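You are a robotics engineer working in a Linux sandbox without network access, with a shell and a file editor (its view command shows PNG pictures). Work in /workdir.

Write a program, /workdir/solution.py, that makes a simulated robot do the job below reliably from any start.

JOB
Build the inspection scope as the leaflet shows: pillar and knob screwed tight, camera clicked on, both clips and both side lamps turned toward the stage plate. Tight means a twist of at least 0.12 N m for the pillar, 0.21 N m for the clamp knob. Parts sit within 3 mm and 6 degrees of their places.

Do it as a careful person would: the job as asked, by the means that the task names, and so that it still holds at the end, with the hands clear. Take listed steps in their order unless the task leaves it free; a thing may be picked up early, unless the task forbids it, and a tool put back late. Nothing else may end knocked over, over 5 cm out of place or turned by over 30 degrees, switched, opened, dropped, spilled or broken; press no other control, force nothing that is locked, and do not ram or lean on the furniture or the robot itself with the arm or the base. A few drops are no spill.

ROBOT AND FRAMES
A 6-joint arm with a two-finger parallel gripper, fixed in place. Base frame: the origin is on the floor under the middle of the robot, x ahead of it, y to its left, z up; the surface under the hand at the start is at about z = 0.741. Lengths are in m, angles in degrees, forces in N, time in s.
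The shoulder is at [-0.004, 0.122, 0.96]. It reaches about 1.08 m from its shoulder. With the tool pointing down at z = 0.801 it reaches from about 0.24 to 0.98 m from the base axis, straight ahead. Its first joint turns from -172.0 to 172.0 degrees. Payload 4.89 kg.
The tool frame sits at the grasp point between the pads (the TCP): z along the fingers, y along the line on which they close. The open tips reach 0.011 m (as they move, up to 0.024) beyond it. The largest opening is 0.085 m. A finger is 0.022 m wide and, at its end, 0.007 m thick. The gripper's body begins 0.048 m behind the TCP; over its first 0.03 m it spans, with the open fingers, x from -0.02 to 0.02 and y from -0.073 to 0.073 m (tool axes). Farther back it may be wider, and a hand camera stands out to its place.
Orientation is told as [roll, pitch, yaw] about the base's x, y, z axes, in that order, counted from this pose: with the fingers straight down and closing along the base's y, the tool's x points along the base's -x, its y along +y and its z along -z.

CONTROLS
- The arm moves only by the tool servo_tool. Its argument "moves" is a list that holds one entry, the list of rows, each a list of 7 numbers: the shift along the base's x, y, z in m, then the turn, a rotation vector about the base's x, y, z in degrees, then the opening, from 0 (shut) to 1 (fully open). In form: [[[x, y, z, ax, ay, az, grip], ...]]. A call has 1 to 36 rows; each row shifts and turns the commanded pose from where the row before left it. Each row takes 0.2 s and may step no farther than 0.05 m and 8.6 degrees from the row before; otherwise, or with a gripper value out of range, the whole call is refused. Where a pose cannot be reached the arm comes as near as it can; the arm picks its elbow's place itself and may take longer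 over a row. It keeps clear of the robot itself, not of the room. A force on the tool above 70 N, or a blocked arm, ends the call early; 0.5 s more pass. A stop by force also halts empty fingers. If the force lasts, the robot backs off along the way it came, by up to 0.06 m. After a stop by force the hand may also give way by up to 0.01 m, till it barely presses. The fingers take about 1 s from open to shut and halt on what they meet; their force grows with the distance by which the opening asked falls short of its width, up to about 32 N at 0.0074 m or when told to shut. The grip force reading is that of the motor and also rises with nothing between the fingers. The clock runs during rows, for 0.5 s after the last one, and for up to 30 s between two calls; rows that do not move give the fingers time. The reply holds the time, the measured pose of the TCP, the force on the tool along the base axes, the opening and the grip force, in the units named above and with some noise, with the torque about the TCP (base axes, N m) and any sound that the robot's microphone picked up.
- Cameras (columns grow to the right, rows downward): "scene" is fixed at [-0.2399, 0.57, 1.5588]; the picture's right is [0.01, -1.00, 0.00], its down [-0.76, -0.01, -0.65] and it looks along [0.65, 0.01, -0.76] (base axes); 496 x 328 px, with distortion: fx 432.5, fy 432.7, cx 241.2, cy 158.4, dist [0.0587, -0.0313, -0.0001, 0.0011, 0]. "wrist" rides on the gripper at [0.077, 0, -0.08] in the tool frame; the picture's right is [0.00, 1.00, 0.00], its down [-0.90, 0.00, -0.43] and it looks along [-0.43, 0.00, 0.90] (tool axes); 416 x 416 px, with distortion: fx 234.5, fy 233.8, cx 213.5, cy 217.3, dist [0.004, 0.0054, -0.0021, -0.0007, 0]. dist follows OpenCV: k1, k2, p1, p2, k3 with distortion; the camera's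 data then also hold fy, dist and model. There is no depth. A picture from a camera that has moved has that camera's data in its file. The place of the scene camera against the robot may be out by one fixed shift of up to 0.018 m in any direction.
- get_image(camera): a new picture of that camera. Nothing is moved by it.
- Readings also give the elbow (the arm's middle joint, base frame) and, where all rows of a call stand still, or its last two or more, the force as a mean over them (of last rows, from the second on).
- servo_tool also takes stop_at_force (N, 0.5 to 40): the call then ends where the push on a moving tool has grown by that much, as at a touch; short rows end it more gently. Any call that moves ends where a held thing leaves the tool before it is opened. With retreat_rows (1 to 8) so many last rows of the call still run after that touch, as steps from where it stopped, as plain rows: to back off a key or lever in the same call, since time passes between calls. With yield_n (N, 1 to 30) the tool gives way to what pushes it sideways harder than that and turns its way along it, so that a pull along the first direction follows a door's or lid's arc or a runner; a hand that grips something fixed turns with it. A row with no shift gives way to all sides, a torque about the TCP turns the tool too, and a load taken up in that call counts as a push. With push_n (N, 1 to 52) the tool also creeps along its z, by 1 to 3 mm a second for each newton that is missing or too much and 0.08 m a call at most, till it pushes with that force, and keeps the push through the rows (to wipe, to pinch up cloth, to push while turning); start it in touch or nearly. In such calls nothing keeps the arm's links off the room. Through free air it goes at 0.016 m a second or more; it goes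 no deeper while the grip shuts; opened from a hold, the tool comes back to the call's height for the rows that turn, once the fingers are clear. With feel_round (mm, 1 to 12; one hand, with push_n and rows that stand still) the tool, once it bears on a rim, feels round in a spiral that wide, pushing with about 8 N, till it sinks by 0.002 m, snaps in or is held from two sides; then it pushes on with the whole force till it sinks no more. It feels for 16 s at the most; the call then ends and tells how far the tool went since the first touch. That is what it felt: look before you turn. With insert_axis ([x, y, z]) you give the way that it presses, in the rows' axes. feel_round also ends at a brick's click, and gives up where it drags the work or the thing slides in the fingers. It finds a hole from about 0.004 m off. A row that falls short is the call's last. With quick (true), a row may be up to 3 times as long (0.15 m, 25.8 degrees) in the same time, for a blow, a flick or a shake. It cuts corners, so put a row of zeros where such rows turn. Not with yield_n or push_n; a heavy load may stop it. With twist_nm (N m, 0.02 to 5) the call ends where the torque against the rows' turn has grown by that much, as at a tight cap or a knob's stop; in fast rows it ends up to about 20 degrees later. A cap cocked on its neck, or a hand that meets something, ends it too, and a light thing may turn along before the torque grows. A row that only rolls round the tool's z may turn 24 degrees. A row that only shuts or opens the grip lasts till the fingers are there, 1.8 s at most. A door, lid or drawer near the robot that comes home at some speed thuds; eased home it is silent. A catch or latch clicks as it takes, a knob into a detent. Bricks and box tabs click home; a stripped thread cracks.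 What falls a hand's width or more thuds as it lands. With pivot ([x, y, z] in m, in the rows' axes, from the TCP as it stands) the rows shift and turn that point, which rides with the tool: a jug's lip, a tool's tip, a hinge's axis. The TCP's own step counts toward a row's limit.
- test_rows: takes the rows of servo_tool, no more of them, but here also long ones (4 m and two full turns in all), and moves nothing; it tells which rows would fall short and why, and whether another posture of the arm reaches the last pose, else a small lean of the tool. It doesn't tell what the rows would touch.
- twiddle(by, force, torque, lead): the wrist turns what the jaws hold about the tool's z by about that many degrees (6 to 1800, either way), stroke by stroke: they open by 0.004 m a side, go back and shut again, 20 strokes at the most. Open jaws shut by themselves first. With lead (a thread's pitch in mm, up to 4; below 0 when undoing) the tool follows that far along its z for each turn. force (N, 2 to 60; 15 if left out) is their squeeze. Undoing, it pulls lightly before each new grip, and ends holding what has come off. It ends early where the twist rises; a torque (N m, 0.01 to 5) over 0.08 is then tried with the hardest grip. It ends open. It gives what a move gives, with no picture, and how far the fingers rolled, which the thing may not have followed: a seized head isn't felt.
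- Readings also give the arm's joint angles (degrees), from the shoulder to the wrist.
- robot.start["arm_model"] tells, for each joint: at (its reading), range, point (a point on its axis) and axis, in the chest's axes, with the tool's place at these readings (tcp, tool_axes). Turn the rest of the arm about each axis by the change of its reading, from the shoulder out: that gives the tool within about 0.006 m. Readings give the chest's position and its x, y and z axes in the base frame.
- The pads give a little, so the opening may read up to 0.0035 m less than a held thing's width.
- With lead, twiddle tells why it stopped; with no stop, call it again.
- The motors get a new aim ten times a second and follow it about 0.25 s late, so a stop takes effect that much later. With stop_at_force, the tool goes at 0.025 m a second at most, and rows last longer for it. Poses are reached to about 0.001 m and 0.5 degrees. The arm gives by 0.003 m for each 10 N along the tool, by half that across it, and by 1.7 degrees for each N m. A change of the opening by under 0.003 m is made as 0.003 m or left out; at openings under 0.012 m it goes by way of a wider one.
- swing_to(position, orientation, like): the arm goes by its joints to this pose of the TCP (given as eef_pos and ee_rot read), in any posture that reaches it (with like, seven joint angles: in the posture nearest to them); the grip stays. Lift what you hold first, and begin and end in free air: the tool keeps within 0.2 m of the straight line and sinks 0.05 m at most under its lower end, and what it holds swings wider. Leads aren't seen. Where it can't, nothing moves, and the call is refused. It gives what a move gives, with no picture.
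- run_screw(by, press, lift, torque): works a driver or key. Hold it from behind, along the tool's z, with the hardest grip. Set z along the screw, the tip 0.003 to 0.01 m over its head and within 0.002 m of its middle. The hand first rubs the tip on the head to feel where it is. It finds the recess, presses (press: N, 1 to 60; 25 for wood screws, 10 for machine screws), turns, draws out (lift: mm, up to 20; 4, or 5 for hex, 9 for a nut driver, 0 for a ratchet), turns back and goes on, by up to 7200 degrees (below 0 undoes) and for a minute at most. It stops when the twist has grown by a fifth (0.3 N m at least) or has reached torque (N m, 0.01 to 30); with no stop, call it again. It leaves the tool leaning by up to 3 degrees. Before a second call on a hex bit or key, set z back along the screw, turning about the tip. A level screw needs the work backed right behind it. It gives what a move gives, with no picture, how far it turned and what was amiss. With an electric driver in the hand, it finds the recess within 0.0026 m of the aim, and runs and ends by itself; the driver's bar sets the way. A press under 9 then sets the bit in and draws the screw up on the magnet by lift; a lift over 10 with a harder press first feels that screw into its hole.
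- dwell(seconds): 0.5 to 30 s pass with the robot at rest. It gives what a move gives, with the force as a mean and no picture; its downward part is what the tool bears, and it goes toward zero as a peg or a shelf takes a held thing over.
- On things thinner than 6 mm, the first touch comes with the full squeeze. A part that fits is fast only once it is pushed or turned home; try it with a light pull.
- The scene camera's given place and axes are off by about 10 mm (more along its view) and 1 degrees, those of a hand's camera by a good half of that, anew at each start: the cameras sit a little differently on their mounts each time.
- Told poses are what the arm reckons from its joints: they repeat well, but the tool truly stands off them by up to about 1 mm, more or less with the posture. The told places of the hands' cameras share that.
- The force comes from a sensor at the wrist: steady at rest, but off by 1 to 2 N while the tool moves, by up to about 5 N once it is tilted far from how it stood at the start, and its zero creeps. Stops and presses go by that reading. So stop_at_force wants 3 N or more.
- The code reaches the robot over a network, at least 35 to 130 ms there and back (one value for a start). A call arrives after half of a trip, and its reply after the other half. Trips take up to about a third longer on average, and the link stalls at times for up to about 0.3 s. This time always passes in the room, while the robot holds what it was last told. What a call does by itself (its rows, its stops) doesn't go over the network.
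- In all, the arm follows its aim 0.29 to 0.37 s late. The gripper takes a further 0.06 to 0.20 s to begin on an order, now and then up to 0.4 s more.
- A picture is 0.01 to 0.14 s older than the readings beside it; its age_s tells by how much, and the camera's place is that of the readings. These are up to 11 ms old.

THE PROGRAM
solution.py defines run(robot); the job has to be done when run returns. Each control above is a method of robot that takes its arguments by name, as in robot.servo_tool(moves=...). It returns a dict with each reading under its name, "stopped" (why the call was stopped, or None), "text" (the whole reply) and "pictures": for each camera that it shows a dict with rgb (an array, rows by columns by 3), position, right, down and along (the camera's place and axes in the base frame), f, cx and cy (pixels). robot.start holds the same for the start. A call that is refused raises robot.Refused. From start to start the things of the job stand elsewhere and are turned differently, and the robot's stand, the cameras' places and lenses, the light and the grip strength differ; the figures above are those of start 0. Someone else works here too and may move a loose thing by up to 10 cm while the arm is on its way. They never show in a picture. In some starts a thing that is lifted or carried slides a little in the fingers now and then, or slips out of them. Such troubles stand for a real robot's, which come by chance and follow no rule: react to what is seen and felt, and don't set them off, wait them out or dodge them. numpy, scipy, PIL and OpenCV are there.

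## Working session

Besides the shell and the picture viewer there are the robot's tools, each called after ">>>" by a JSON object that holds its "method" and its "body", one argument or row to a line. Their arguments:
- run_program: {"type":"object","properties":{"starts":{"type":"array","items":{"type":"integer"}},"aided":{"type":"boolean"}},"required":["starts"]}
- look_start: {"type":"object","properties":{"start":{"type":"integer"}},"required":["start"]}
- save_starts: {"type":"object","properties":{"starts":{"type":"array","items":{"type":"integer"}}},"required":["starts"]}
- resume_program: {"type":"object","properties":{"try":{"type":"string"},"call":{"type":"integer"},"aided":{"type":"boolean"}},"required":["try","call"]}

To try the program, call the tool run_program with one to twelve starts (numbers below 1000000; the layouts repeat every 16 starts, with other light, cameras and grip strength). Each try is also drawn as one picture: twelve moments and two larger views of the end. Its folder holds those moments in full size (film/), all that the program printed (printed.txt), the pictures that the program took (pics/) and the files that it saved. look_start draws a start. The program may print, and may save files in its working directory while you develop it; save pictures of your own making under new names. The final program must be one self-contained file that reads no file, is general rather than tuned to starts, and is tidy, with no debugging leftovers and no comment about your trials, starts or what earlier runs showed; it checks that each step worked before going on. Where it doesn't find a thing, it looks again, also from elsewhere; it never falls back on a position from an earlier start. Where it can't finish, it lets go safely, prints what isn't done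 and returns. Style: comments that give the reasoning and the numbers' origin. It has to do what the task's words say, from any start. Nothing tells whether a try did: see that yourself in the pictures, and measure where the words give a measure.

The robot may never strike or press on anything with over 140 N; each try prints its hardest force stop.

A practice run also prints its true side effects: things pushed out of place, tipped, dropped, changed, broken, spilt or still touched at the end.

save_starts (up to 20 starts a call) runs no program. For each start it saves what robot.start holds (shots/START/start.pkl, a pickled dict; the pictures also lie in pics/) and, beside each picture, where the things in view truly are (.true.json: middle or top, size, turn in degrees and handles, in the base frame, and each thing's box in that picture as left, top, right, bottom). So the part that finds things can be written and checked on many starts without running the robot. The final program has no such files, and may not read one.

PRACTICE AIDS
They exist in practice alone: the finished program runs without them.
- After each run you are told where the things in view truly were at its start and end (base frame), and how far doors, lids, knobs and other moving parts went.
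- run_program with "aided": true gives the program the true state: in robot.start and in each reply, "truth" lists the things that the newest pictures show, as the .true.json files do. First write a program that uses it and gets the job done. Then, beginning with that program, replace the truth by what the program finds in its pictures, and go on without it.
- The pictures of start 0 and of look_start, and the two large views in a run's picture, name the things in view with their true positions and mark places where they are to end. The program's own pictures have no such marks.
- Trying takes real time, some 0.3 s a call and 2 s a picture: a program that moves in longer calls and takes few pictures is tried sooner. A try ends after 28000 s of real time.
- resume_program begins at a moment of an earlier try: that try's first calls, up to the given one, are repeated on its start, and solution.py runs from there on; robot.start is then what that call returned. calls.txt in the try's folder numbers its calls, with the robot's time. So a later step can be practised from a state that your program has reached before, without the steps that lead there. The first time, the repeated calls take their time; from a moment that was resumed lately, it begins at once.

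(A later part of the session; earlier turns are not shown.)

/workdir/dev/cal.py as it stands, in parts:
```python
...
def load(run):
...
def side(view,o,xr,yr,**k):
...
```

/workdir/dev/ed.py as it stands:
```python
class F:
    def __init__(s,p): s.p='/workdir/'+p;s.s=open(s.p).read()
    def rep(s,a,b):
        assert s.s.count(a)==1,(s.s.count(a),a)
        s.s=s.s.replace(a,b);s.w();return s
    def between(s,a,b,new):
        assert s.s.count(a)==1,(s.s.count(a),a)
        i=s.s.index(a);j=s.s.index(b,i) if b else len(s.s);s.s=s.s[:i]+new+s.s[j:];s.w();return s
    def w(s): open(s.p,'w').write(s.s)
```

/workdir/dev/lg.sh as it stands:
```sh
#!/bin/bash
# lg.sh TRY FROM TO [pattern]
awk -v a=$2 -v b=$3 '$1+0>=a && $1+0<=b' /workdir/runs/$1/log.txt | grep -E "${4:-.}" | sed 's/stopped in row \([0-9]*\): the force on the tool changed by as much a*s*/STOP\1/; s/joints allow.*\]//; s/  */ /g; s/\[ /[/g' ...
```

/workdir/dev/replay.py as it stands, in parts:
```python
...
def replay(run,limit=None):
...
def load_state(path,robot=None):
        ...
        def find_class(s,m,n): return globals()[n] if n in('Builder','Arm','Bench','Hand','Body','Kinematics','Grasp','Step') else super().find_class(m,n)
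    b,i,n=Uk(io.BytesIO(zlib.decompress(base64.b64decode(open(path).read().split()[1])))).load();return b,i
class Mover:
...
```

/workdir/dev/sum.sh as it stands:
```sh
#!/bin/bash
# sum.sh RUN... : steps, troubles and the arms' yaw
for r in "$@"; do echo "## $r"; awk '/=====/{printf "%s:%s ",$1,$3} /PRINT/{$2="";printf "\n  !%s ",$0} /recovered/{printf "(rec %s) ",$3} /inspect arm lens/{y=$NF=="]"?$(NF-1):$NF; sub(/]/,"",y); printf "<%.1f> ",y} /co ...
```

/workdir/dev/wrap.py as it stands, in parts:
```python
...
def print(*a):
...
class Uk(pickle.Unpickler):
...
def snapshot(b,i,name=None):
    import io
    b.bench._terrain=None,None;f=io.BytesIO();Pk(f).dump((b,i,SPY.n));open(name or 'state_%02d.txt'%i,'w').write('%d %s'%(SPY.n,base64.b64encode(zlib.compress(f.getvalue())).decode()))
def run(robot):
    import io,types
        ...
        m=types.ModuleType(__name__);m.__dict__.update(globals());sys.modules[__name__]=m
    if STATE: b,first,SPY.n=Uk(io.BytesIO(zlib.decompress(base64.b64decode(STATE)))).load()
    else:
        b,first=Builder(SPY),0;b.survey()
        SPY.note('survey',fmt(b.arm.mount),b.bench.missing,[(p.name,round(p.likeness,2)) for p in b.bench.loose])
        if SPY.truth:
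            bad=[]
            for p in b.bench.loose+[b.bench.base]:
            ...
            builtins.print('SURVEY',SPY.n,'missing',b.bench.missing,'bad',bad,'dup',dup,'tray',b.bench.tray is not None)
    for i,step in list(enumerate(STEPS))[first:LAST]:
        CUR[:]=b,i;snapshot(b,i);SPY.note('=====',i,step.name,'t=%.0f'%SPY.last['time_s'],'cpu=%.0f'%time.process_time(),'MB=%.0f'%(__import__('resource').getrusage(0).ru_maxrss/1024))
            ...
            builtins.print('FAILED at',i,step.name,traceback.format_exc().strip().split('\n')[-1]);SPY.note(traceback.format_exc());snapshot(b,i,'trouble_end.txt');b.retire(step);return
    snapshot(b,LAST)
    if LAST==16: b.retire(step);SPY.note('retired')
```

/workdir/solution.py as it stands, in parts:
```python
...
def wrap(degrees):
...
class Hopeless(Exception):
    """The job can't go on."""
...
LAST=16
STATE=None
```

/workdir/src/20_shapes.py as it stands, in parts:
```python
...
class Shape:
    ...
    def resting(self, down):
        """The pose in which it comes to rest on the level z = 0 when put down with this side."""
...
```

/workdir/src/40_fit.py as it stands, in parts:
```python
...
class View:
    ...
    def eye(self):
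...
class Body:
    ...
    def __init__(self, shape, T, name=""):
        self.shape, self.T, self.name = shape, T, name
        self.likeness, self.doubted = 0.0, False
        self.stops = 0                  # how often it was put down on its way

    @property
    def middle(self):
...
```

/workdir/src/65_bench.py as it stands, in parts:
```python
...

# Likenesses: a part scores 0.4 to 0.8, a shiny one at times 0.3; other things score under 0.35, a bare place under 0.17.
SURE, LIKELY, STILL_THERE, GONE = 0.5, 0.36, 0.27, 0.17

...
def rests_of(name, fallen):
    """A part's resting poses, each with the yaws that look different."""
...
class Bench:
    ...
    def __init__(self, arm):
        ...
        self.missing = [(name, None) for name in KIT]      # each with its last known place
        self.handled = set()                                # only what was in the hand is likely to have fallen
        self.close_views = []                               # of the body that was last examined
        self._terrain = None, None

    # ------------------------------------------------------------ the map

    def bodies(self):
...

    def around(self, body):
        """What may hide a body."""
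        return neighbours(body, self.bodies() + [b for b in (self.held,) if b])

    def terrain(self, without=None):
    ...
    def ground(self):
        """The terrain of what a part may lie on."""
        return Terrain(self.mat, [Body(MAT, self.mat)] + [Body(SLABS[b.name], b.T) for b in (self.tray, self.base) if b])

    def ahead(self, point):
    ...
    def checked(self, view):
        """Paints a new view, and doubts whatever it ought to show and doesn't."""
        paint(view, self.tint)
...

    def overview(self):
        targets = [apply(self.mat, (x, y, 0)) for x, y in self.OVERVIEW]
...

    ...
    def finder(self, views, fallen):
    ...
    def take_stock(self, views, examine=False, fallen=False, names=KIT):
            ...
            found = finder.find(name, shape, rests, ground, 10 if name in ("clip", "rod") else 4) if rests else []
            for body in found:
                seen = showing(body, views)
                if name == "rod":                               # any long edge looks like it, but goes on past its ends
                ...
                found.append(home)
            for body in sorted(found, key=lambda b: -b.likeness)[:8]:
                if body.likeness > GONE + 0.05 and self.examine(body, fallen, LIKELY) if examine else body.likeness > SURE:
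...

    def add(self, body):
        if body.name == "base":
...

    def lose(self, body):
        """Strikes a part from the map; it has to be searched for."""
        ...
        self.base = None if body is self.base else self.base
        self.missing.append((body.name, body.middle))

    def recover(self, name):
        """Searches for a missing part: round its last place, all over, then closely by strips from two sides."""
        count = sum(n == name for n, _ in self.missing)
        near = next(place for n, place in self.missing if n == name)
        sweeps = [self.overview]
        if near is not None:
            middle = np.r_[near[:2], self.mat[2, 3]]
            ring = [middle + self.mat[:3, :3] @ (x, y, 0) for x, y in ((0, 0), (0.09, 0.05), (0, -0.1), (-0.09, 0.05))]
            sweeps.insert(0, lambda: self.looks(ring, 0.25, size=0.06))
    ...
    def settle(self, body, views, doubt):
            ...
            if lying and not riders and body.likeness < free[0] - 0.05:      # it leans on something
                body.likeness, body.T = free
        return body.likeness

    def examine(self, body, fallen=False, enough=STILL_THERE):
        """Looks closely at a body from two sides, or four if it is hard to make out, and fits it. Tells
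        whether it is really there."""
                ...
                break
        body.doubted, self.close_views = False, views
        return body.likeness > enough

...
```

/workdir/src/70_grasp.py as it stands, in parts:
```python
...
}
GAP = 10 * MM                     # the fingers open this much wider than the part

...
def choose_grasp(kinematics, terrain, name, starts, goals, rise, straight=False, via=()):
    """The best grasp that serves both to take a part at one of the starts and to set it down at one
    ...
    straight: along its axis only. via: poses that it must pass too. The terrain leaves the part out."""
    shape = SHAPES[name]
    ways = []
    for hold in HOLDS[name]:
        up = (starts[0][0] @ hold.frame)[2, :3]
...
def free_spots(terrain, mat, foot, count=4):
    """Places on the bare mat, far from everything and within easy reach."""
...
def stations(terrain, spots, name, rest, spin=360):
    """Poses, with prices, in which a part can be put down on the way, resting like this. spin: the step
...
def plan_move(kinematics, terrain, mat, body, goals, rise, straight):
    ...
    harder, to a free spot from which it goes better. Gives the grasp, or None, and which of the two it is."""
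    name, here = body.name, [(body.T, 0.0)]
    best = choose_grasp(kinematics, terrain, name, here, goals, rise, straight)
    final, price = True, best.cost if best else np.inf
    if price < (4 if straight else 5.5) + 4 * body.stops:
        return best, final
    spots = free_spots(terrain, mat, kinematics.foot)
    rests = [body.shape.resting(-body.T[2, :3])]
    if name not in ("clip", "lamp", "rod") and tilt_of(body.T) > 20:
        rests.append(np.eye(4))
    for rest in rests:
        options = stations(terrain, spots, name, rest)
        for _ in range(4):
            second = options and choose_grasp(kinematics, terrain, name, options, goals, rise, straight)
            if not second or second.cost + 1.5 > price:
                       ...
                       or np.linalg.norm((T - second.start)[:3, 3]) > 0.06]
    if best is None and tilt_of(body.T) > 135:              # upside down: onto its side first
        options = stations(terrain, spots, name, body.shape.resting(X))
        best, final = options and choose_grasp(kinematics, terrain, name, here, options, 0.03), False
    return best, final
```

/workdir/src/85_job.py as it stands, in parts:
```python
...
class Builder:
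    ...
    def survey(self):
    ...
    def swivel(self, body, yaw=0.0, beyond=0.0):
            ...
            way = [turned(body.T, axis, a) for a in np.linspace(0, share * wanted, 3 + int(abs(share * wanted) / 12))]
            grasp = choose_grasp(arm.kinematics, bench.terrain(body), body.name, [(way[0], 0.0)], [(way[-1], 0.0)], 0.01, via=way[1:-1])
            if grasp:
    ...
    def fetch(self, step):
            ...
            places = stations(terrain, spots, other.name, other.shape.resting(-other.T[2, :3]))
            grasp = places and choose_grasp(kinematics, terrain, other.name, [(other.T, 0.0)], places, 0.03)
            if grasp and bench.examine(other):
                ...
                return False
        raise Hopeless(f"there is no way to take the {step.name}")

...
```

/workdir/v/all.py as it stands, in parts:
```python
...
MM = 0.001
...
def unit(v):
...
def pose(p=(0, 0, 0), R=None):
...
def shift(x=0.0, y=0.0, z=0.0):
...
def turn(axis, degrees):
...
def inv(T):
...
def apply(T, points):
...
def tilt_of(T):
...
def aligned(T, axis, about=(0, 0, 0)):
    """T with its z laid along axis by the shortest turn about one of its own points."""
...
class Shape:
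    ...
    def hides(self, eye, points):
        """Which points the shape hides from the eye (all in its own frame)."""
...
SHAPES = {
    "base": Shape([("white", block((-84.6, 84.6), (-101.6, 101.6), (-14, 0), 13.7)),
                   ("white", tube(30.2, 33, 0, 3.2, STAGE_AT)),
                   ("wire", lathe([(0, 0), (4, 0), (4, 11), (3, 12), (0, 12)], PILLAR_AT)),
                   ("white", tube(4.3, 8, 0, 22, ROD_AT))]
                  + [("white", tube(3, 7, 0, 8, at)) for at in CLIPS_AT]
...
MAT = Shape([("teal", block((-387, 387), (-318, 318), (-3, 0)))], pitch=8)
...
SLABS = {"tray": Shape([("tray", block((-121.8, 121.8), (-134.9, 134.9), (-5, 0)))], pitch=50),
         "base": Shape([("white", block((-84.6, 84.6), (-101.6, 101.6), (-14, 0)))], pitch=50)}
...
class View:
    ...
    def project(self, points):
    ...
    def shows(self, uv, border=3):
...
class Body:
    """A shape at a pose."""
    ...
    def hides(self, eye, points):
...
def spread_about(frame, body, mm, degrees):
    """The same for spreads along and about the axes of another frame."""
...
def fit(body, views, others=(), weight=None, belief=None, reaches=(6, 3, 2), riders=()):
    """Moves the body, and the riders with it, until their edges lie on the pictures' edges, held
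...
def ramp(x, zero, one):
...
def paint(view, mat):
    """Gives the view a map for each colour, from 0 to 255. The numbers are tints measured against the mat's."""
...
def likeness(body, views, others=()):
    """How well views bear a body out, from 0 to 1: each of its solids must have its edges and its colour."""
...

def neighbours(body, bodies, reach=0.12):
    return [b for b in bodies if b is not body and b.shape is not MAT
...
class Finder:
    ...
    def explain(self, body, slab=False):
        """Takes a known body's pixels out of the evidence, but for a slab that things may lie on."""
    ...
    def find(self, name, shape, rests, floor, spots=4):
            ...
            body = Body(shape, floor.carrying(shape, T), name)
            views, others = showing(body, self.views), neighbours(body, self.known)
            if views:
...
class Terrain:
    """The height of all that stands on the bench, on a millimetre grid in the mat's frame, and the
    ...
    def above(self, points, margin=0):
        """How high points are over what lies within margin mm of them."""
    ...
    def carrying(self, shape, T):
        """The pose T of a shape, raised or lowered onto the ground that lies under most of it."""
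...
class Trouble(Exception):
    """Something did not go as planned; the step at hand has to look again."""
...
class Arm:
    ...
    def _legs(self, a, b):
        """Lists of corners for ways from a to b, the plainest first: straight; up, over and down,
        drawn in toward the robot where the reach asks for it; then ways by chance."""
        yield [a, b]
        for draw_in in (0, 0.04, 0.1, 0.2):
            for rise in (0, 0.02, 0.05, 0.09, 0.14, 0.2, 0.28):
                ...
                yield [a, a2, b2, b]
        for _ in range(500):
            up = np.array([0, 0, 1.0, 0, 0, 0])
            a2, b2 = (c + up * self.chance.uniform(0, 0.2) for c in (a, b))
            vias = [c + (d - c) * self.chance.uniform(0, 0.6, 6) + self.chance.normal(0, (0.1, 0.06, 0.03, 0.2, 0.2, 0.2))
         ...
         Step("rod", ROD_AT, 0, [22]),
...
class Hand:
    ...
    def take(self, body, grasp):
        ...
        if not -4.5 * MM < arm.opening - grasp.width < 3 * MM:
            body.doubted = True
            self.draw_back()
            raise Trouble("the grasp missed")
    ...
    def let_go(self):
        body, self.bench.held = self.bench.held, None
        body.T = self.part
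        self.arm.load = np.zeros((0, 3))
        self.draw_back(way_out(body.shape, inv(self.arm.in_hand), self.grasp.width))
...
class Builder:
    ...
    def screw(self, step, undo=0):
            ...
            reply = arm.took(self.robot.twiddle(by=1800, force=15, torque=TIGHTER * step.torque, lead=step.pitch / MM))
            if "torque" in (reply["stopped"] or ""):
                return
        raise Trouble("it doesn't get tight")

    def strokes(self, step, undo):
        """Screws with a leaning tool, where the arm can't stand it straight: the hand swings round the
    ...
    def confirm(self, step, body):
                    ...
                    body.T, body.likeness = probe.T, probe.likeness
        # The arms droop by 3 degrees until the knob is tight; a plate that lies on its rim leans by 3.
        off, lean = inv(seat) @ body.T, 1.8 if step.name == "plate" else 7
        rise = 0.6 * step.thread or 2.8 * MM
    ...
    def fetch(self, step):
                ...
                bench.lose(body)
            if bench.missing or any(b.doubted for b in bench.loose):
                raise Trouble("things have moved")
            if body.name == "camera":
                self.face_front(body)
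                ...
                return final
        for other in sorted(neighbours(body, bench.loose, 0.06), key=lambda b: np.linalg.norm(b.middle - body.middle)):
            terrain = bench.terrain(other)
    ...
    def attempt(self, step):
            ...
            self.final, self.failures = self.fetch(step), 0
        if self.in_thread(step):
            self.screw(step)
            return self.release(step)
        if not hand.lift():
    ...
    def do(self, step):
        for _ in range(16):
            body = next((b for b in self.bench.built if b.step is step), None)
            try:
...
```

View /workdir/v/a.png

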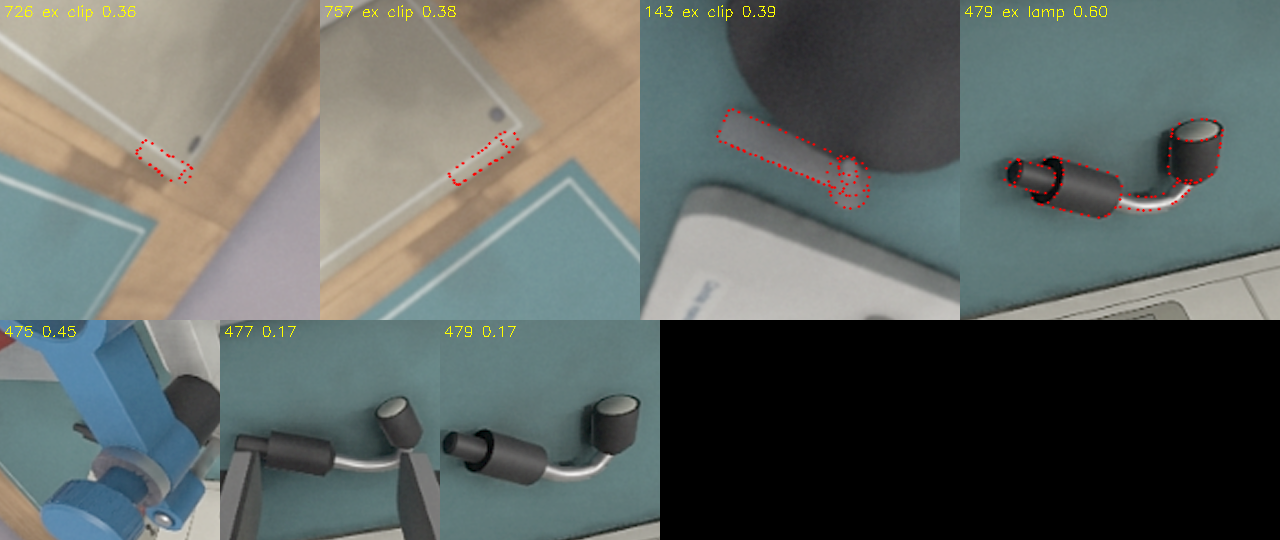

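```bash
cd /workdir && sed -n '/def resting/,/^$/p;/def hides/,/^$/p' src/20_shapes.py; cat > dev/t44.py <<'E'
# can fallen parts be brought to their seats?
exec(open('/workdir/dev/replay.py').read())
rng=np.random.default_rng(int(sys.argv[3]) if len(sys.argv)>3 else 0)
names=sys.argv[1].split(',');N=int(sys.argv[2])
runs=['028_start56','028_start48','028_start60','028_start43','027_start20','026_start23','027_start38','026_start31']
for name in names:
  i=[k for k,s in enumerate(STEPS) if s.name==name][-1]
  for r,(rest,_) in enumerate(rests_of(name,True)):
    if r<len(rests_of(name,False)) and os.environ.get('ALL') is None: continue
    res=[];t0=time.time()
    for k in range(N):
        run=runs[k%len(runs)];b,_=load_state(f'/workdir/runs/{run}/state_{i:02d}.txt',Mover());B=b.bench;step=STEPS[i]
        body=[p for p in B.loose if p.name==name][0];terrain=B.terrain(body);G=B.ground()
        while True:
            T=G.carrying(body.shape,B.mat@shift(rng.uniform(-.35,.35),rng.uniform(-.33,.05))@turn(Z,rng.uniform(0,360))@rest)
            P=apply(T,body.shape.sparse)
            if terrain.above(P,7).min()>-1*MM and G.above(P).min()<1*MM: break
        body.T=T;body.stops=0;s=''
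        for m in range(7):
            g,final=plan_move(b.arm.kinematics,terrain,B.mat,body,b.goals(step),step.rims[0]+.02,bool(step.torque))
            if not g: s+='X';break
            s+='%d>'%tilt_of(body.T)
            if final: s+='ok';break
            lying=body.shape.resting(-g.goal[2,:3]);d=(g.goal@inv(lying));body.T=G.carrying(body.shape,aligned(d,Z)@lying);body.stops+=1
        else: s+='LOOP'
        res.append(s)
    print(name,'tilt %d'%tilt_of(rest),'%.0fs'%((time.time()-t0)/N),*res,flush=True)
E
(python dev/t44.py clip,knob 6 > v/r1.txt 2>&1 &) ; timeout 500 python dev/t44.py adapter,camera,lens 6 > v/r2.txt 2>&1; cat v/r1.txt v/r2.txt
```

```text
    def resting(self, down):
        """The pose in which it comes to rest on the level z = 0 when put down with this side."""
        faces, down = ConvexHull(self.corners).equations, unit(down)
        depth = -(faces[:, :3] @ self.mass_centre + faces[:, 3])
        for _ in range(8):                                   # it tips onto the face under its centre of mass
            down = faces[np.argmax(faces[:, :3] @ down / depth), :3]
        T = inv(aligned(np.eye(4), -down))
        return moved(T, -np.r_[apply(T, self.middle)[:2], apply(T, self.corners)[:, 2].min()])

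    def hides(self, eye, points):
        """Which points the shape hides from the eye (all in its own frame)."""
        rays = points - eye
        reach = np.linalg.norm(rays, axis=1)
        near = np.linalg.norm(np.cross(rays / reach[:, None], self.middle - eye), axis=1) < self.radius
        hidden = np.zeros(len(points), bool)
        if near.any():
            a, b, c = (self.triangles[:, k] - eye for k in range(3))
            bc = np.cross(b, c)
            det = (a * bc).sum(1)
            f = det < -1e-13                                 # the triangles that face the eye
            a, b, c, det = a[f], b[f], c[f], det[f, None]
            r = rays[near].astype(np.float32)
            u, v, w = (r @ (m / det).T.astype(np.float32) for m in (bc[f], np.cross(c, a), np.cross(a, b)))
            ahead = (1 + 0.6 * MM / reach[near, None]).astype(np.float32)
            hidden[near] = ((np.minimum(np.minimum(u, v), w) >= 0) & (u + v + w > ahead)).any(1)
        return hidden
clip tilt 153 6s 153>153>153>153>153>153>153>LOOP 153>153>153>153>153>153>153>LOOP 153>153>153>153>153>153>153>LOOP 153>153>153>153>153>153>153>LOOP 153>153>153>153>153>153>153>LOOP 153>153>153>153>153>153>153>LOOP
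knob tilt 180 2s X X X 180>90>90>ok 180>90>ok 180>90>ok
knob tilt 90 2s 90>0>ok 90>0>ok 90>90>ok 90>90>ok 90>0>ok 90>0>ok
adapter tilt 180 4s X 180>90>ok X 180>90>ok X X
camera tilt 89 2s 89>89>ok 89>89>ok 89>0>ok 89>ok 89>ok 89>ok
camera tilt 180 2s 180>89>89>ok 180>89>0>ok 180>89>0>ok X X 180>89>ok
lens tilt 85 2s 85>85>ok 85>85>ok 85>ok 85>ok 85>ok 85>ok
lens tilt 180 4s 180>85>ok 180>85>ok X 180>85>ok X X
```

```bash
cd /workdir && dev/lg.sh 028_start34 379 544 'examine|took|conf|PRINT' 120; cd runs/028_start34; python - <<'E'
import cv2,numpy as np,glob,re
L=[l for l in open('log.txt') if re.match(r'\d+ (examine (lens arm|ring lamp)|sight lens arm)',l) and 379<int(l.split()[0])<544]
ims=[cv2.imread('o_%04d.png'%int(l.split()[0])) for l in L][:8]
while len(ims)%4: ims.append(ims[0]*0)
cv2.imwrite('/workdir/v/a.png',np.vstack([np.hstack(ims[k:k+4]) for k in range(0,len(ims),4)]))
E
grep -h "unconf" <(cd /workdir; dev/sum.sh $(ls runs | grep -E "^02[4-8]")) | grep -o "[a-z ]*: stopped in row [0-9]*: the held" | sort | uniq -c
```

```text
379 confirm clip True 0.52 [-0.08 -0.3 0.7 -0.12 0.02 0.78]
385 examine ring lamp True 0.63 [-0.17 0.03 0.13 -0.01 0. 0.09] tilt 0 [-257. 35. 9.]
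393 took ring lamp w72.0 [0.12 0. 0.62 0. 0.12 0. ]
396 PRINT ring lamp: stopped in row 5: the held thing left the tool; the commanded pose is now the measured one
399 confirm ring lamp False 0.67 [-270.99 39.25 56.29 -0.19 0.19 87.16]
411 examine ring lamp True 0.64 [-0.28 -0.02 -0.24 -0.04 0.22 0.03] tilt 0 [-255. 23. 9.]
417 examine ring lamp True 0.65 [0.06 -0.32 0.16 0. 0.01 -0.05] tilt 0 [-255. 23. 9.]
425 took ring lamp w72.0 [-0.03 0. 0.4 0. -0.16 -0. ]
447 confirm ring lamp True 0.55 [0.26 0.26 0.78 2.8 -1.05 0.1 ]
453 examine short sleeve True 0.75 [-0.01 0.17 -0. 0.01 0.15 -5.88] tilt 0 [285. 164. 15.]
460 took short sleeve w29.7 [0.11 0. -0.21 0. 0.21 -0. ]
479 confirm short sleeve True 0.61 [0.38 0.76 1.22 1.93 -0.88 28.13]
485 examine lens arm True 0.66 [-0.01 0.39 0.61 0.01 -0. 0.04] tilt 0 [-344. -220. 11.]
492 took lens arm w51.6 [0.18 0. 1.3 0. 0.4 0. ]
495 PRINT lens arm: stopped in row 7: the held thing left the tool; the commanded pose is now the measured one
498 confirm lens arm False 0.60 [-315.03 -225.87 61.75 -0.32 -0.68 -155.25]
510 examine lens arm True 0.68 [0.31 0.09 0.11 0.02 -0.4 0.01] tilt 0 [-414. -226. 11.]
516 examine lens arm True 0.67 [-0.15 -0.06 -0.29 -0.01 0. 0.01] tilt 0 [-414. -226. 11.]
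523 took lens arm w21.9 [0.48 0. 0.38 0. -0.07 -0. ]
544 confirm lens arm True 0.64 [-0.03 0.47 1.2 2.8 0.75 -0.1 ]
      1   adapter: stopped in row 19: the held
      1   camera: stopped in row 10: the held
      1   camera: stopped in row 24: the held
      1   clip: stopped in row 20: the held
      2   clip: stopped in row 5: the held
      1   clip: stopped in row 6: the held
      1   clip: stopped in row 8: the held
      1   lamp: stopped in row 6: the held
      1   lamp: stopped in row 7: the held
      1   lens arm: stopped in row 14: the held
      1   lens arm: stopped in row 7: the held
      1   long sleeve: stopped in row 16: the held
      1   long sleeve: stopped in row 6: the held
      1   plate: stopped in row 19: the held
      1   ring lamp: stopped in row 5: the held
      1   short sleeve: stopped in row 19: the held
      1   washer: stopped in row 4: the held
```

View /workdir/v/a.png

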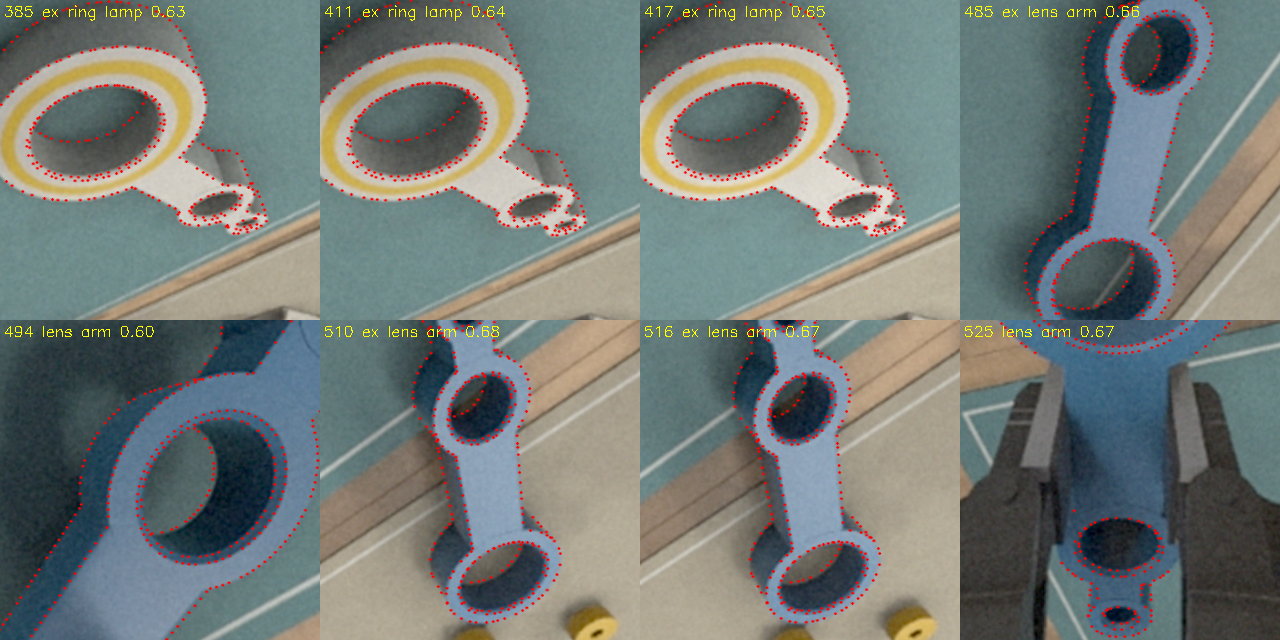

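```bash
cd /workdir && grep -H "confirm plate" runs/0[12]*/log.txt | sed 's/runs\///; s/\/log.txt:[0-9]* confirm plate//' | python -c "
import sys,re,numpy as np
out=[]
for l in sys.stdin:
    m=re.match(r'(\S+) (\w+) ([\d.]+) \[(.*)\]',l)
    if not m: continue
    v=np.array(m[4].split(),float);t=np.hypot(v[3],v[4])
    if np.hypot(v[0],v[1])<20: out.append((round(v[2]+29*np.sin(np.radians(t)),2),round(v[2],2),round(t,2),round(np.hypot(v[0],v[1]),1),m[2],m[1]))
for o in sorted(out)[-12:]: print(*o)
print(len(out))"; sed -n 175,223p src/40_fit.py
```

```text
0.67 -0.28 1.88 1.0 True 015_start3
0.69 -0.41 2.17 0.5 False 028_start36
0.73 -0.32 2.08 0.3 True 024_start21
0.77 -0.54 2.6 0.5 True 028_start35
0.87 0.02 1.69 0.7 True 028_start34
0.96 0.02 1.86 0.5 True 023_start24
1.01 0.36 1.28 0.3 True 028_start56
1.26 0.37 1.76 0.7 True 026_start23
1.72 1.05 1.32 1.8 True 026_start29
1.97 1.46 1.01 2.0 True 028_start45
2.01 -0.73 5.42 0.7 False 026_start49
5.31 0.66 9.22 3.6 False 027_start44
48
def spread_about(frame, body, mm, degrees):
    """The same for spreads along and about the axes of another frame."""
    A = carried(inv(body.T) @ frame)
    return A.T @ spread(mm, degrees) @ A


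def fit(body, views, others=(), weight=None, belief=None, reaches=(6, 3, 2), riders=()):
    """Moves the body, and the riders with it, until their edges lie on the pictures' edges, held
    toward the believed pose by weight. Gives the share of the edge points that found their edge."""
    belief = body.T if belief is None else belief
    weight = spread(10, 20) if weight is None else weight
    group = [body, *riders]
    seats = [np.eye(4)] + [inv(body.T) @ b.T for b in riders]
    for reach in reaches:
        matches = [(Match(view, b, [*others, *(o for o in group if o is not b)], reach), carried(S))
                   for view in views for b, S in zip(group, seats)]
        for scale in np.geomspace(reach, reach / 2.5, 4):
            H, g = weight.copy(), -weight @ step_between(belief, body.T)
            for m, A in matches:
                r, w, J, _ = m.equations(scale)
                H += ((J @ A).T * w) @ J @ A
                g += ((J @ A).T * w) @ r
            T = twisted(body.T, np.linalg.solve(H, g))
            for b, S in zip(group, seats):
                b.T = T @ S
    found = np.concatenate([np.zeros(0)] + [m.equations(1.2)[1] for m, _ in matches])
    return float(found.sum() / max(len(found), 12))


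def scan(shape, poses, shifts, views, keep):
    """Tries a shape at each pose with each shift, and gives the few whose edges meet the most edges."""
    ranked = []
    for T in poses:
        score, count = np.zeros(len(shifts)), 10
        for view in views:
            e = visible_edges(view, Body(shape, T), spacing=4)
            uv = view.project(apply(T, shape.points[e.index]) + shifts[:, None])
            u, v = np.moveaxis(np.clip(uv.round().astype(int), 0, np.array(view.blind.shape[::-1]) - 1), -1, 0)
            direction = np.round(np.arctan2(e.normal[:, 1], e.normal[:, 0]) * 8 / np.pi).astype(int) % 8
            score += (view.ridges[direction, v, u] * view.shows(uv)).sum(1, dtype=float)
            count += len(e.index)
        ranked.append((-score.max() / count, len(ranked), moved(T, shifts[score.argmax()])))
    return [T for _, _, T in sorted(ranked)[:keep]]


def lattice(a, b, reach, pitch):
    """Shifts on a square grid along two axes."""
    steps = np.arange(-reach, reach + pitch / 2, pitch)
    return (steps[:, None, None] * a + steps[:, None] * b).reshape(-1, 3)
```

```bash
cd /workdir && python - <<'E'
exec(open('dev/ed.py').read())
f=F('src/20_shapes.py')
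f.rep('''            down = faces[np.argmax(faces[:, :3] @ down / depth), :3]
        T = inv(aligned(np.eye(4), -down))
''','''            down = faces[np.argmax(faces[:, :3] @ down / depth), :3]
        return self.touching(down)

    def touching(self, down):
        """The pose in which it just touches the level z = 0 with this side."""
        T = inv(aligned(np.eye(4), -unit(down)))
''')
f=F('src/40_fit.py')
f.rep('''        self.likeness, self.doubted = 0.0, False
        self.stops = 0                  # how often it was put down on its way
''','''        self.likeness, self.doubted = 0.0, False
        self.unseen_from = []           # places from which the camera failed to see it
        self.stops = self.misses = 0    # how often it was put down on its way, and how often a grasp missed it
''')
f=F('src/70_grasp.py')
f.rep('''    name, here = body.name, [(body.T, 0.0)]
    best = choose_grasp(kinematics, terrain, name, here, goals, rise, straight)
    final, price = True, best.cost if best else np.inf
    if price < (4 if straight else 5.5) + 4 * body.stops:
        return best, final
    spots = free_spots(terrain, mat, kinematics.foot)
    rests = [body.shape.resting(-body.T[2, :3])]
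    if name not in ("clip", "lamp", "rod") and tilt_of(body.T) > 20:
        rests.append(np.eye(4))
''','''    name, here, final = body.name, [(body.T, 0.0)], tilt_of(body.T) < 135
    spots = free_spots(terrain, mat, kinematics.foot)
    rests = [body.shape.resting(-body.T[2, :3])]
    if not final:                                           # upside down: it takes two grasps to turn it over
        goals, rise, straight = stations(terrain, spots, name, body.shape.touching(HALF_OVER.get(name, X))), 0.03, False
    elif name not in ("clip", "lamp", "rod") and tilt_of(body.T) > 20:
        rests.append(np.eye(4))
    best = choose_grasp(kinematics, terrain, name, here, goals, rise, straight)
    price = best.cost if best else np.inf
    if price < (4 if straight else 5.5) + 4 * body.stops:
        return best, final
''')
f.rep('''    if best is None and tilt_of(body.T) > 135:              # upside down: onto its side first
        options = stations(terrain, spots, name, body.shape.resting(X))
        best, final = options and choose_grasp(kinematics, terrain, name, here, options, 0.03), False
''','')
f.rep('''GAP = 10 * MM ''','''HALF_OVER = {"clip": (1, 0, -0.6)}      # let go with this side down, it tips onto its pin; the others rest on their sides
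GAP = 10 * MM ''')
f.rep('''    shape = SHAPES[name]
    ways = []
''','''    if not starts or not goals:
        return None
    shape, ways = SHAPES[name], []
''')
f.rep("second = options and choose_grasp(","second = choose_grasp(")
f=F('src/85_job.py')
f.rep("grasp = places and choose_grasp(","grasp = choose_grasp(")
E
(python dev/t44.py clip,knob 6 > v/r1.txt 2>&1 &) ; timeout 560 python dev/t44.py adapter,camera,lens 6 > v/r2.txt 2>&1; cat v/r1.txt v/r2.txt
```

```text
clip tilt 153 2s 153>13>ok 153>13>ok 153>13>ok 153>13>ok 153>153>13>ok 153>153>13>ok
knob tilt 180 2s 180>180>90>ok 180>180>90>ok 180>180>90>ok 180>180>180>90>ok 180>180>90>ok 180>90>0>ok
knob tilt 90 1s 90>0>ok 90>0>ok 90>90>ok 90>90>ok 90>0>ok 90>0>ok
adapter tilt 180 1s 180>180>90>ok 180>90>ok 180>180>90>ok 180>90>ok 180>180>90>ok 180>180>90>ok
camera tilt 89 2s 89>89>ok 89>89>ok 89>0>ok 89>ok 89>ok 89>ok
camera tilt 180 1s 180>89>89>ok 180>89>0>ok 180>89>0>ok 180>180>89>ok 180>180>89>ok 180>89>ok
lens tilt 85 2s 85>85>ok 85>85>ok 85>ok 85>ok 85>ok 85>ok
lens tilt 180 15s 180>85>ok 180>85>ok 180>180>85>ok 180>85>ok 180>180>85>ok 180>180>85>ok
```

```bash
cd /workdir && python - <<'E'
exec(open('dev/ed.py').read())
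f=F('src/65_bench.py')
f.rep('''# Likenesses: a part scores 0.4 to 0.8, a shiny one at times 0.3; other things score under 0.35, a bare place under 0.17.
SURE, LIKELY, STILL_THERE, GONE = 0.5, 0.36, 0.27, 0.17''',
'''# Likenesses: a part scores 0.4 to 0.8, a shiny one in a blurred picture down to 0.27. Other things
# score under 0.35, from close by mostly under 0.24, and a bare place under 0.17.
SURE, LIKELY, STILL_THERE, GONE = 0.5, 0.36, 0.25, 0.17''')
f.rep('''        self.handled = set()                                # only what was in the hand is likely to have fallen
''','''        self.handled = set()                                # only what has been moved is likely to have fallen
        self.decoys = []                                    # places of things that only looked like parts
''')
f.rep('''        self._terrain = None, None

''','''        self._terrain = self._ground = None, None

''')
f.rep('''        return Terrain(self.mat, [Body(MAT, self.mat)] + [Body(SLABS[b.name], b.T) for b in (self.tray, self.base) if b])
''','''        bodies = [Body(MAT, self.mat)] + [Body(SLABS[b.name], b.T) for b in (self.tray, self.base) if b]
        key = np.array([b.T for b in bodies]).tobytes()
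        if key != self._ground[0]:
            self._ground = key, Terrain(self.mat, bodies)
        return self._ground[1]

    def sunk(self, body):
        """How far a body reaches into the lowest ground under it."""
        points = apply(body.T, body.shape.sparse)
        return (points[:, 2] - self.ground().above(points)).min() - points[:, 2].min()
''')
f.between('''        """Paints a new view, and doubts whatever''','''    def overview''','''        """Paints a new view, and doubts whatever it ought to show and doesn't. Something unknown may
        be in the way, so each viewpoint may raise a doubt only once."""
        paint(view, self.tint)
        if self.held:
            self.held.T = view.tool @ self.arm.in_hand
        for body in [b for b in (self.base, *self.loose) if b]:
            if (np.linalg.norm(view.eye - body.middle) > min(0.6, 16 * body.shape.radius)
                    or any(np.linalg.norm(view.eye - eye) < 0.02 for eye in body.unseen_from)):
                continue
            points, others = apply(body.T, body.shape.sparse[::4]), self.around(body)
            shown = view.shows(view.project(points)) & (apply(inv(view.T), points)[:, 2] > 0.03)
            for other in self.around(body, 0.6):
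                shown[shown] = ~other.hides(view.eye, points[shown])
            if shown.mean() > 0.6:
                probe = Body(body.shape, body.T)
                fit(probe, [view], others, spread_about(pose(body.middle), body, 2, 3), reaches=(4, 2))
                if likeness(probe, [view], others) < GONE:
                    body.doubted = True
                    body.unseen_from.append(view.eye)
        return view

''')
f.rep('''    def around(self, body):
        """What may hide a body."""
        return neighbours(body, self.bodies() + [b for b in (self.held,) if b])''','''    def around(self, body, reach=0.12):
        """What may hide a body."""
        return neighbours(body, self.bodies() + [b for b in (self.held,) if b], reach)''')
f.between('''            for body in sorted(found, key=lambda b: -b.likeness)[:8]:''','''    def add(''','''            found = sorted((b for b in found if all(np.linalg.norm(b.middle - place) > 0.025 for place in self.decoys)),
                           key=lambda b: -b.likeness)
            if examine:
                found = [b for b in found[:8] if b.likeness > GONE + 0.05]
                for k, body in enumerate(found):
                    if self.examine(body, fallen) and body.likeness > LIKELY:
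                        found = [body]
                        break
            best = max(found, key=lambda b: b.likeness, default=None)
            if best and best.likeness > (STILL_THERE if examine else SURE):
                self.missing = [e for e in self.missing if e is not entry]
                self.add(best)
                finder.explain(best)

''')
f.rep("for k, body in enumerate(found):\n                    if self.examine","for body in found:\n                    if self.examine")
f.rep('''        self.missing.append((body.name, body.middle))
''','''        self.missing.append((body.name, body.middle))
        self.handled.add(body.name)

    def dismiss(self, body):
        """Strikes off a body that can't be taken, if it may well be something else. Tells whether it did."""
        if body.likeness < LIKELY + 0.05:
            self.decoys.append(body.middle)
            self.lose(body)
        return body not in self.loose
''')
f.rep('''                body.likeness, body.T = free
        return body.likeness
''','''                body.likeness, body.T = free
        if body.name != "base":                             # a part upside down can pass for a sunken upright one
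            body.likeness *= 1 - 0.5 * ramp(self.sunk(body), 5 * MM, 10 * MM)
        return body.likeness
''')
f.rep("def examine(self, body, fallen=False, enough=STILL_THERE):","def examine(self, body, fallen=False):")
f.rep('''        body.doubted, self.close_views = False, views
        return body.likeness > enough''','''        body.doubted, self.close_views = False, views
        return body.likeness > STILL_THERE''')
f=F('src/45_find.py')
f.rep("def neighbours(body, bodies, reach=0.12):","def neighbours(body, bodies, reach):")
f.rep("neighbours(body, self.known)","neighbours(body, self.known, 0.12)")
f=F('src/80_hand.py')
f.rep('''            body.doubted = True
            self.draw_back()''','''            body.doubted, body.misses = True, body.misses + 1
            self.draw_back()''')
f.rep('''        body.T = self.part
        self.arm.load''','''        body.T, body.unseen_from = self.part, []
        self.arm.load''')
f=F('src/85_job.py')
f.rep('''            if bench.missing or any(b.doubted for b in bench.loose):
                raise Trouble("things have moved")
''','''            elif body.misses > 1:
                bench.dismiss(body)
            if bench.missing or any(b.doubted for b in bench.loose):
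                raise Trouble("things have moved")
''')
f.rep('''        for other in sorted(neighbours(body, bench.loose, 0.06)''','''        if bench.dismiss(body):
            raise Trouble("that may be something else")
        for other in sorted(neighbours(body, bench.loose, 0.06)''')
f.rep('''        if self.in_thread(step):
            self.screw(step)
            return self.release(step)''','''        if self.in_thread(step) and hand.holding():
            self.screw(step)
            return self.release(step)''')
f.rep('''            if "torque" in (reply["stopped"] or ""):
                return
''','''            if "torque" in (reply["stopped"] or ""):
                return
            if not hand.holding():
                raise Trouble("it has left the fingers")
''')
f.rep("for _ in range(16):\n            body = next","for _ in range(24):\n            body = next")
f.rep("a plate that lies on its rim leans by 3.\n        off, lean = inv(seat) @ body.T, 1.8 if","a plate that lies on its rim leans by 3.2.\n        off, lean = inv(seat) @ body.T, 2.2 if")
f=F('src/60_motion.py')
f.rep('''        """Lists of corners for ways from a to b, the plainest first: straight; up, over and down,
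        drawn in toward the robot where the reach asks for it; then ways by chance."""
        yield [a, b]
''','''        """Lists of corners for ways from a to b, the plainest first: straight; aslant, which keeps a
        load low; up, over and down, drawn in toward the robot where the reach asks for it; then ways by chance."""
        up = np.array([0, 0, 1.0, 0, 0, 0])
        yield [a, b]
        for rise in (0.015, 0.03, 0.05) * bool(len(self.load)):
            yield [a, a + up * rise, b + up * rise, b]
''')
f.rep('''        for _ in range(500):
            up = np.array([0, 0, 1.0, 0, 0, 0])
''','''        for _ in range(500):
''')
E
sed -i 's/b.bench._terrain=None,None;/b.bench._terrain=b.bench._ground=None,None;/' dev/wrap.py
grep -n "LIKELY)" src/*.py; grep -n "neighbours(" src/*.py; cat src/*.py > v/all.py; python dev/undef.py v/all.py | grep -v "unused local"; sed -n '/def take_stock/,/def add/p' src/65_bench.py
```

```text
src/45_find.py:155:def neighbours(body, bodies, reach):
src/45_find.py:251:            views, others = showing(body, self.views), neighbours(body, self.known, 0.12)
src/65_bench.py:55:        return neighbours(body, self.bodies() + [b for b in (self.held,) if b], reach)
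src/80_hand.py:50:        if any(b.doubted for b in [body] + neighbours(body, bench.loose, 0.05)):
src/85_job.py:406:        for other in sorted(neighbours(body, bench.loose, 0.06), key=lambda b: np.linalg.norm(b.middle - body.middle)):
undefined SPY strokes
unused globals ['run']
unused attrs set() {'__init__'}
    def take_stock(self, views, examine=False, fallen=False, names=KIT):
        """Searches views for the missing parts. Finds count if they are sure, or else after a close look."""
        finder, ground = self.finder(views, fallen), self.ground()
        for entry in [entry for entry in self.missing if entry[0] in names]:
            name, shape = entry[0], SHAPES[entry[0]]
            rests = rests_of(name, fallen)
            found = finder.find(name, shape, rests, ground, 10 if name in ("clip", "rod") else 4) if rests else []
            for body in found:
                seen = showing(body, views)
                if name == "rod":                               # any long edge looks like it, but goes on past its ends
                    body.likeness += 0.1 - 0.8 * max(likeness(Body(shape, body.T @ shift(z=z)), seen) for z in (-0.1, 0.1))
                elif examine and seen and shape.radius < 0.05 and body.likeness < SURE:
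                    self.rescan(body, seen, fallen)             # with its shadow, colour places a small part poorly
            if name in ON_TRAY and self.tray:
                home = Body(shape, self.tray.T @ pose(np.array(ON_TRAY[name]) * MM), name)
                self.settle(home, showing(home, views), 0.003)
                home.likeness += 0.23                           # its holder speaks for it
                found.append(home)
            found = sorted((b for b in found if all(np.linalg.norm(b.middle - place) > 0.025 for place in self.decoys)),
                           key=lambda b: -b.likeness)
            if examine:
                found = [b for b in found[:8] if b.likeness > GONE + 0.05]
                for body in found:
                    if self.examine(body, fallen) and body.likeness > LIKELY:
                        found = [body]
                        break
            best = max(found, key=lambda b: b.likeness, default=None)
            if best and best.likeness > (STILL_THERE if examine else SURE):
                self.missing = [e for e in self.missing if e is not entry]
                self.add(best)
                finder.explain(best)

    def add(self, body):
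```

```bash
cd /workdir && grep -h " examine " runs/02[3-8]*/log.txt | python -c "
import sys,re,collections,numpy as np
D=collections.defaultdict(list)
for l in sys.stdin:
    m=re.match(r'\d+ examine (.*) (True|False) ([\d.]+)',l)
    if m: D[m[1]].append(float(m[3]))
for k,v in D.items(): print(k,len(v),'%.2f'%np.median(v),sorted(x for x in v if .2<x<.43)[:40] if k!='clip' else '')
"
```

```text
clip 227 0.45 
pillar 51 0.48 [0.37, 0.37, 0.38, 0.4, 0.41, 0.42, 0.42, 0.42]
rod 47 0.55 [0.41]
plate 50 0.69 []
long sleeve 40 0.72 []
lens arm 45 0.67 []
ring lamp 38 0.68 []
short sleeve 33 0.69 []
base 21 0.50 [0.42]
washer 35 0.58 [0.3]
knob 47 0.57 []
lamp 169 0.55 [0.31]
lens 31 0.60 []
adapter 46 0.56 [0.38, 0.39, 0.42, 0.42]
camera 46 0.68 []
```

```bash
cd /workdir && python - <<'E'
exec(open('dev/ed.py').read())
f=F('src/85_job.py')
f.rep('''        if bench.dismiss(body):
            raise Trouble("that may be something else")
''','')
f.rep('''        raise Hopeless(f"there is no way to take the {step.name}")''','''        raise (Trouble if bench.dismiss(body) else Hopeless)(f"there is no way to take the {step.name}")''')
f.rep("elif body.misses > 1:","elif body.misses > 2:")
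f=F('dev/wrap.py')
f.rep('''    if STATE: b,first,SPY.n=Uk(io.BytesIO(zlib.decompress(base64.b64decode(STATE)))).load()
''','''    if STATE:
        s=min(STATE,key=lambda s:abs(s[0]-robot.start['time_s']))
        b,first,SPY.n=Uk(io.BytesIO(zlib.decompress(base64.b64decode(s[1])))).load();last=s[2];B=b.bench
        B._ground=None,None;B.__dict__.setdefault('decoys',[])
        for p in B.bodies()+[B.held]*bool(B.held): p.__dict__.setdefault('unseen_from',[]);p.__dict__.setdefault('misses',0)
''')
f.rep("b,first=Builder(SPY),0;b.survey()","b,first,last=Builder(SPY),0,LAST;b.survey()")
f.rep("[first:LAST]","[first:last]")
f.rep("    snapshot(b,LAST)\n    if LAST==16:","    snapshot(b,last)\n    if last==16:")
f=F('dev/replay.py')
f.rep(".load();return b,i",""".load();B=b.bench
    B._ground=None,None;B.__dict__.setdefault('decoys',[])
    for p in B.bodies()+[B.held]*bool(B.held): p.__dict__.setdefault('unseen_from',[]);p.__dict__.setdefault('misses',0)
    return b,i""")
E
cat > build.sh <<'E'
#!/bin/bash
# build.sh LAST [run/statefile:last ...]
cd /workdir; cat src/*.py dev/wrap.py > solution.py
echo "LAST=$1" >> solution.py; shift
python - "$@" >> solution.py <<'P'
import sys
S=[]
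for a in sys.argv[1:]:
    f,last=a.split(':');n,s=open('runs/'+f+'.txt').read().split()
    t=[float(l.split()[1]) for l in open('runs/'+f.split('/')[0]+'/calls.txt') if l.split()[0]==n][0]
    S.append((t,s,int(last)));print(f,'call',n,t,file=sys.stderr)
print('STATE=',S)
P
python -c "import ast;ast.parse(open('solution.py').read())"
E
./build.sh 16 028_start39/state_05:6 028_start35/state_10:11 028_start36/trouble_0442:6 028_start45/state_11:12
```

```text
028_start39/state_05 call 373 883.9
028_start35/state_10 call 412 965.0
028_start36/trouble_0442 call 442 1061.8
028_start45/state_11 call 475 1298.5
```

>>> {"method": "resume_program", "body": {
  "try": "028_start39",
  "call": 373
}}

```text
start 39: the program ran to its end; ended at 976 s after 52 calls; force stops 0; side effects: none; picture: runs/029_start39/film.png
truly, at the start (base frame, m): scope base middle [0.75, 0.014, 0.76], turned -90.0 degrees; stage plate middle [0.778, 0.278, 0.746], turned 98.0 degrees; stage clip middle [0.522, -0.114, 0.75], turned 67.0 degrees; side lamp middle [0.897, -0.11, 0.749], turned 69.0 degrees; stage clip middle [0.575, -0.053, 0.75], turned 146.0 degrees; side lamp middle [0.73, -0.255, 0.754], turned -134.0 degrees; guide rod middle [0.796, -0.258, 0.813], turned -90.0 degrees; long sleeve middle [0.494, -0.3, 0.772], turned 97.0 degrees; short sleeve middle [0.624, -0.201, 0.762], turned -1.0 degrees; ring lamp middle [0.753, 0.186, 0.751], turned -86.0 degrees; lens arm middle [0.571, 0.355, 0.753], turned 75.0 degrees; top washer middle [0.586, -0.322, 0.757], turned -90.0 degrees; zoom lens middle [0.614, 0.176, 0.789], turned -22.0 degrees; camera adapter middle [0.958, -0.306, 0.762], turned -77.0 degrees; pillar middle [0.796, -0.322, 0.821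], turned -90.0 degrees; clamp knob middle [0.729, -0.396, 0.755], turned 50.0 degrees
truly, at the end (base frame, m): scope base middle [0.75, 0.014, 0.76], turned -89.0 degrees; stage plate middle [0.728, 0.014, 0.76], turned 144.0 degrees; stage clip middle [0.728, 0.048, 0.767], turned -89.0 degrees; side lamp middle [0.897, -0.11, 0.749], turned 69.0 degrees; stage clip middle [0.729, -0.02, 0.767], turned 91.0 degrees; side lamp middle [0.73, -0.255, 0.754], turned -134.0 degrees; guide rod middle [0.838, 0.016, 0.822], turned -102.0 degrees; long sleeve middle [0.808, 0.015, 0.786], turned -117.0 degrees; short sleeve middle [0.624, -0.201, 0.762], turned -1.0 degrees; ring lamp middle [0.753, 0.186, 0.751], turned -86.0 degrees; lens arm middle [0.571, 0.355, 0.753], turned 75.0 degrees; top washer middle [0.586, -0.322, 0.757], turned -90.0 degrees; zoom lens middle [0.614, 0.176, 0.789], turned -22.0 degrees; pillar middle [0.808, 0.015, 0.83], turned -68.0 degrees; clamp knob middle [0.729, -0.396, 0.755], turned 50.0 degrees; video camera middle [0.753, -0.116, 0.77], turned -167.0 degrees
```

>>> {"method": "resume_program", "body": {
  "try": "028_start35",
  "call": 412
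}}

```text
start 35: the program ran to its end; ended at 1759 s after 388 calls; force stops 0; side effects: none; picture: runs/030_start35/film.png
truly, at the start (base frame, m): scope base middle [0.544, 0.559, 0.76], turned -45.0 degrees; stage plate middle [0.386, 0.823, 0.746], turned 17.0 degrees; stage clip middle [0.583, 0.205, 0.748], turned 49.0 degrees; side lamp middle [0.349, 0.571, 0.749], turned -122.0 degrees; stage clip middle [0.701, 0.653, 0.75], turned 78.0 degrees; side lamp middle [0.781, 0.294, 0.754], turned 85.0 degrees; guide rod middle [0.798, 0.391, 0.813], turned -52.0 degrees; long sleeve middle [0.74, 0.607, 0.772], turned 35.0 degrees; short sleeve middle [0.449, 0.359, 0.757], turned -50.0 degrees; ring lamp middle [0.474, 0.69, 0.751], turned -49.0 degrees; lens arm middle [0.271, 0.755, 0.753], turned -134.0 degrees; top washer middle [0.673, 0.211, 0.757], turned -52.0 degrees; zoom lens middle [0.267, 0.637, 0.789], turned -157.0 degrees; camera adapter middle [0.892, 0.391, 0.758], turned -55.0 degrees; pillar middle [0.838, 0.341, 0.821], turned -52.0 degrees; clamp knob middle [0.649, 0.354, 0.761], turned 35.0 degrees
truly, at the end (base frame, m): scope base middle [0.545, 0.559, 0.76], turned -45.0 degrees; stage plate middle [0.529, 0.543, 0.76], turned -179.0 degrees; stage clip middle [0.553, 0.519, 0.767], turned 135.0 degrees; side lamp middle [0.349, 0.571, 0.749], turned -122.0 degrees; stage clip middle [0.504, 0.568, 0.767], turned -45.0 degrees; side lamp middle [0.781, 0.294, 0.754], turned 85.0 degrees; guide rod middle [0.607, 0.621, 0.822], turned -147.0 degrees; long sleeve middle [0.586, 0.6, 0.786], turned 8.0 degrees; short sleeve middle [0.586, 0.6, 0.849], turned 52.0 degrees; ring lamp middle [0.557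, 0.573, 0.825], turned -47.0 degrees; lens arm middle [0.562, 0.576, 0.875], turned -46.0 degrees; top washer middle [0.586, 0.6, 0.889], turned 134.0 degrees; zoom lens middle [0.267, 0.637, 0.789], turned -157.0 degrees; camera adapter middle [0.892, 0.391, 0.758], turned -55.0 degrees; clamp knob middle [0.586, 0.6, 0.905], turned -164.0 degrees; video camera middle [0.431, 0.437, 0.765], turned 139.0 degrees
```

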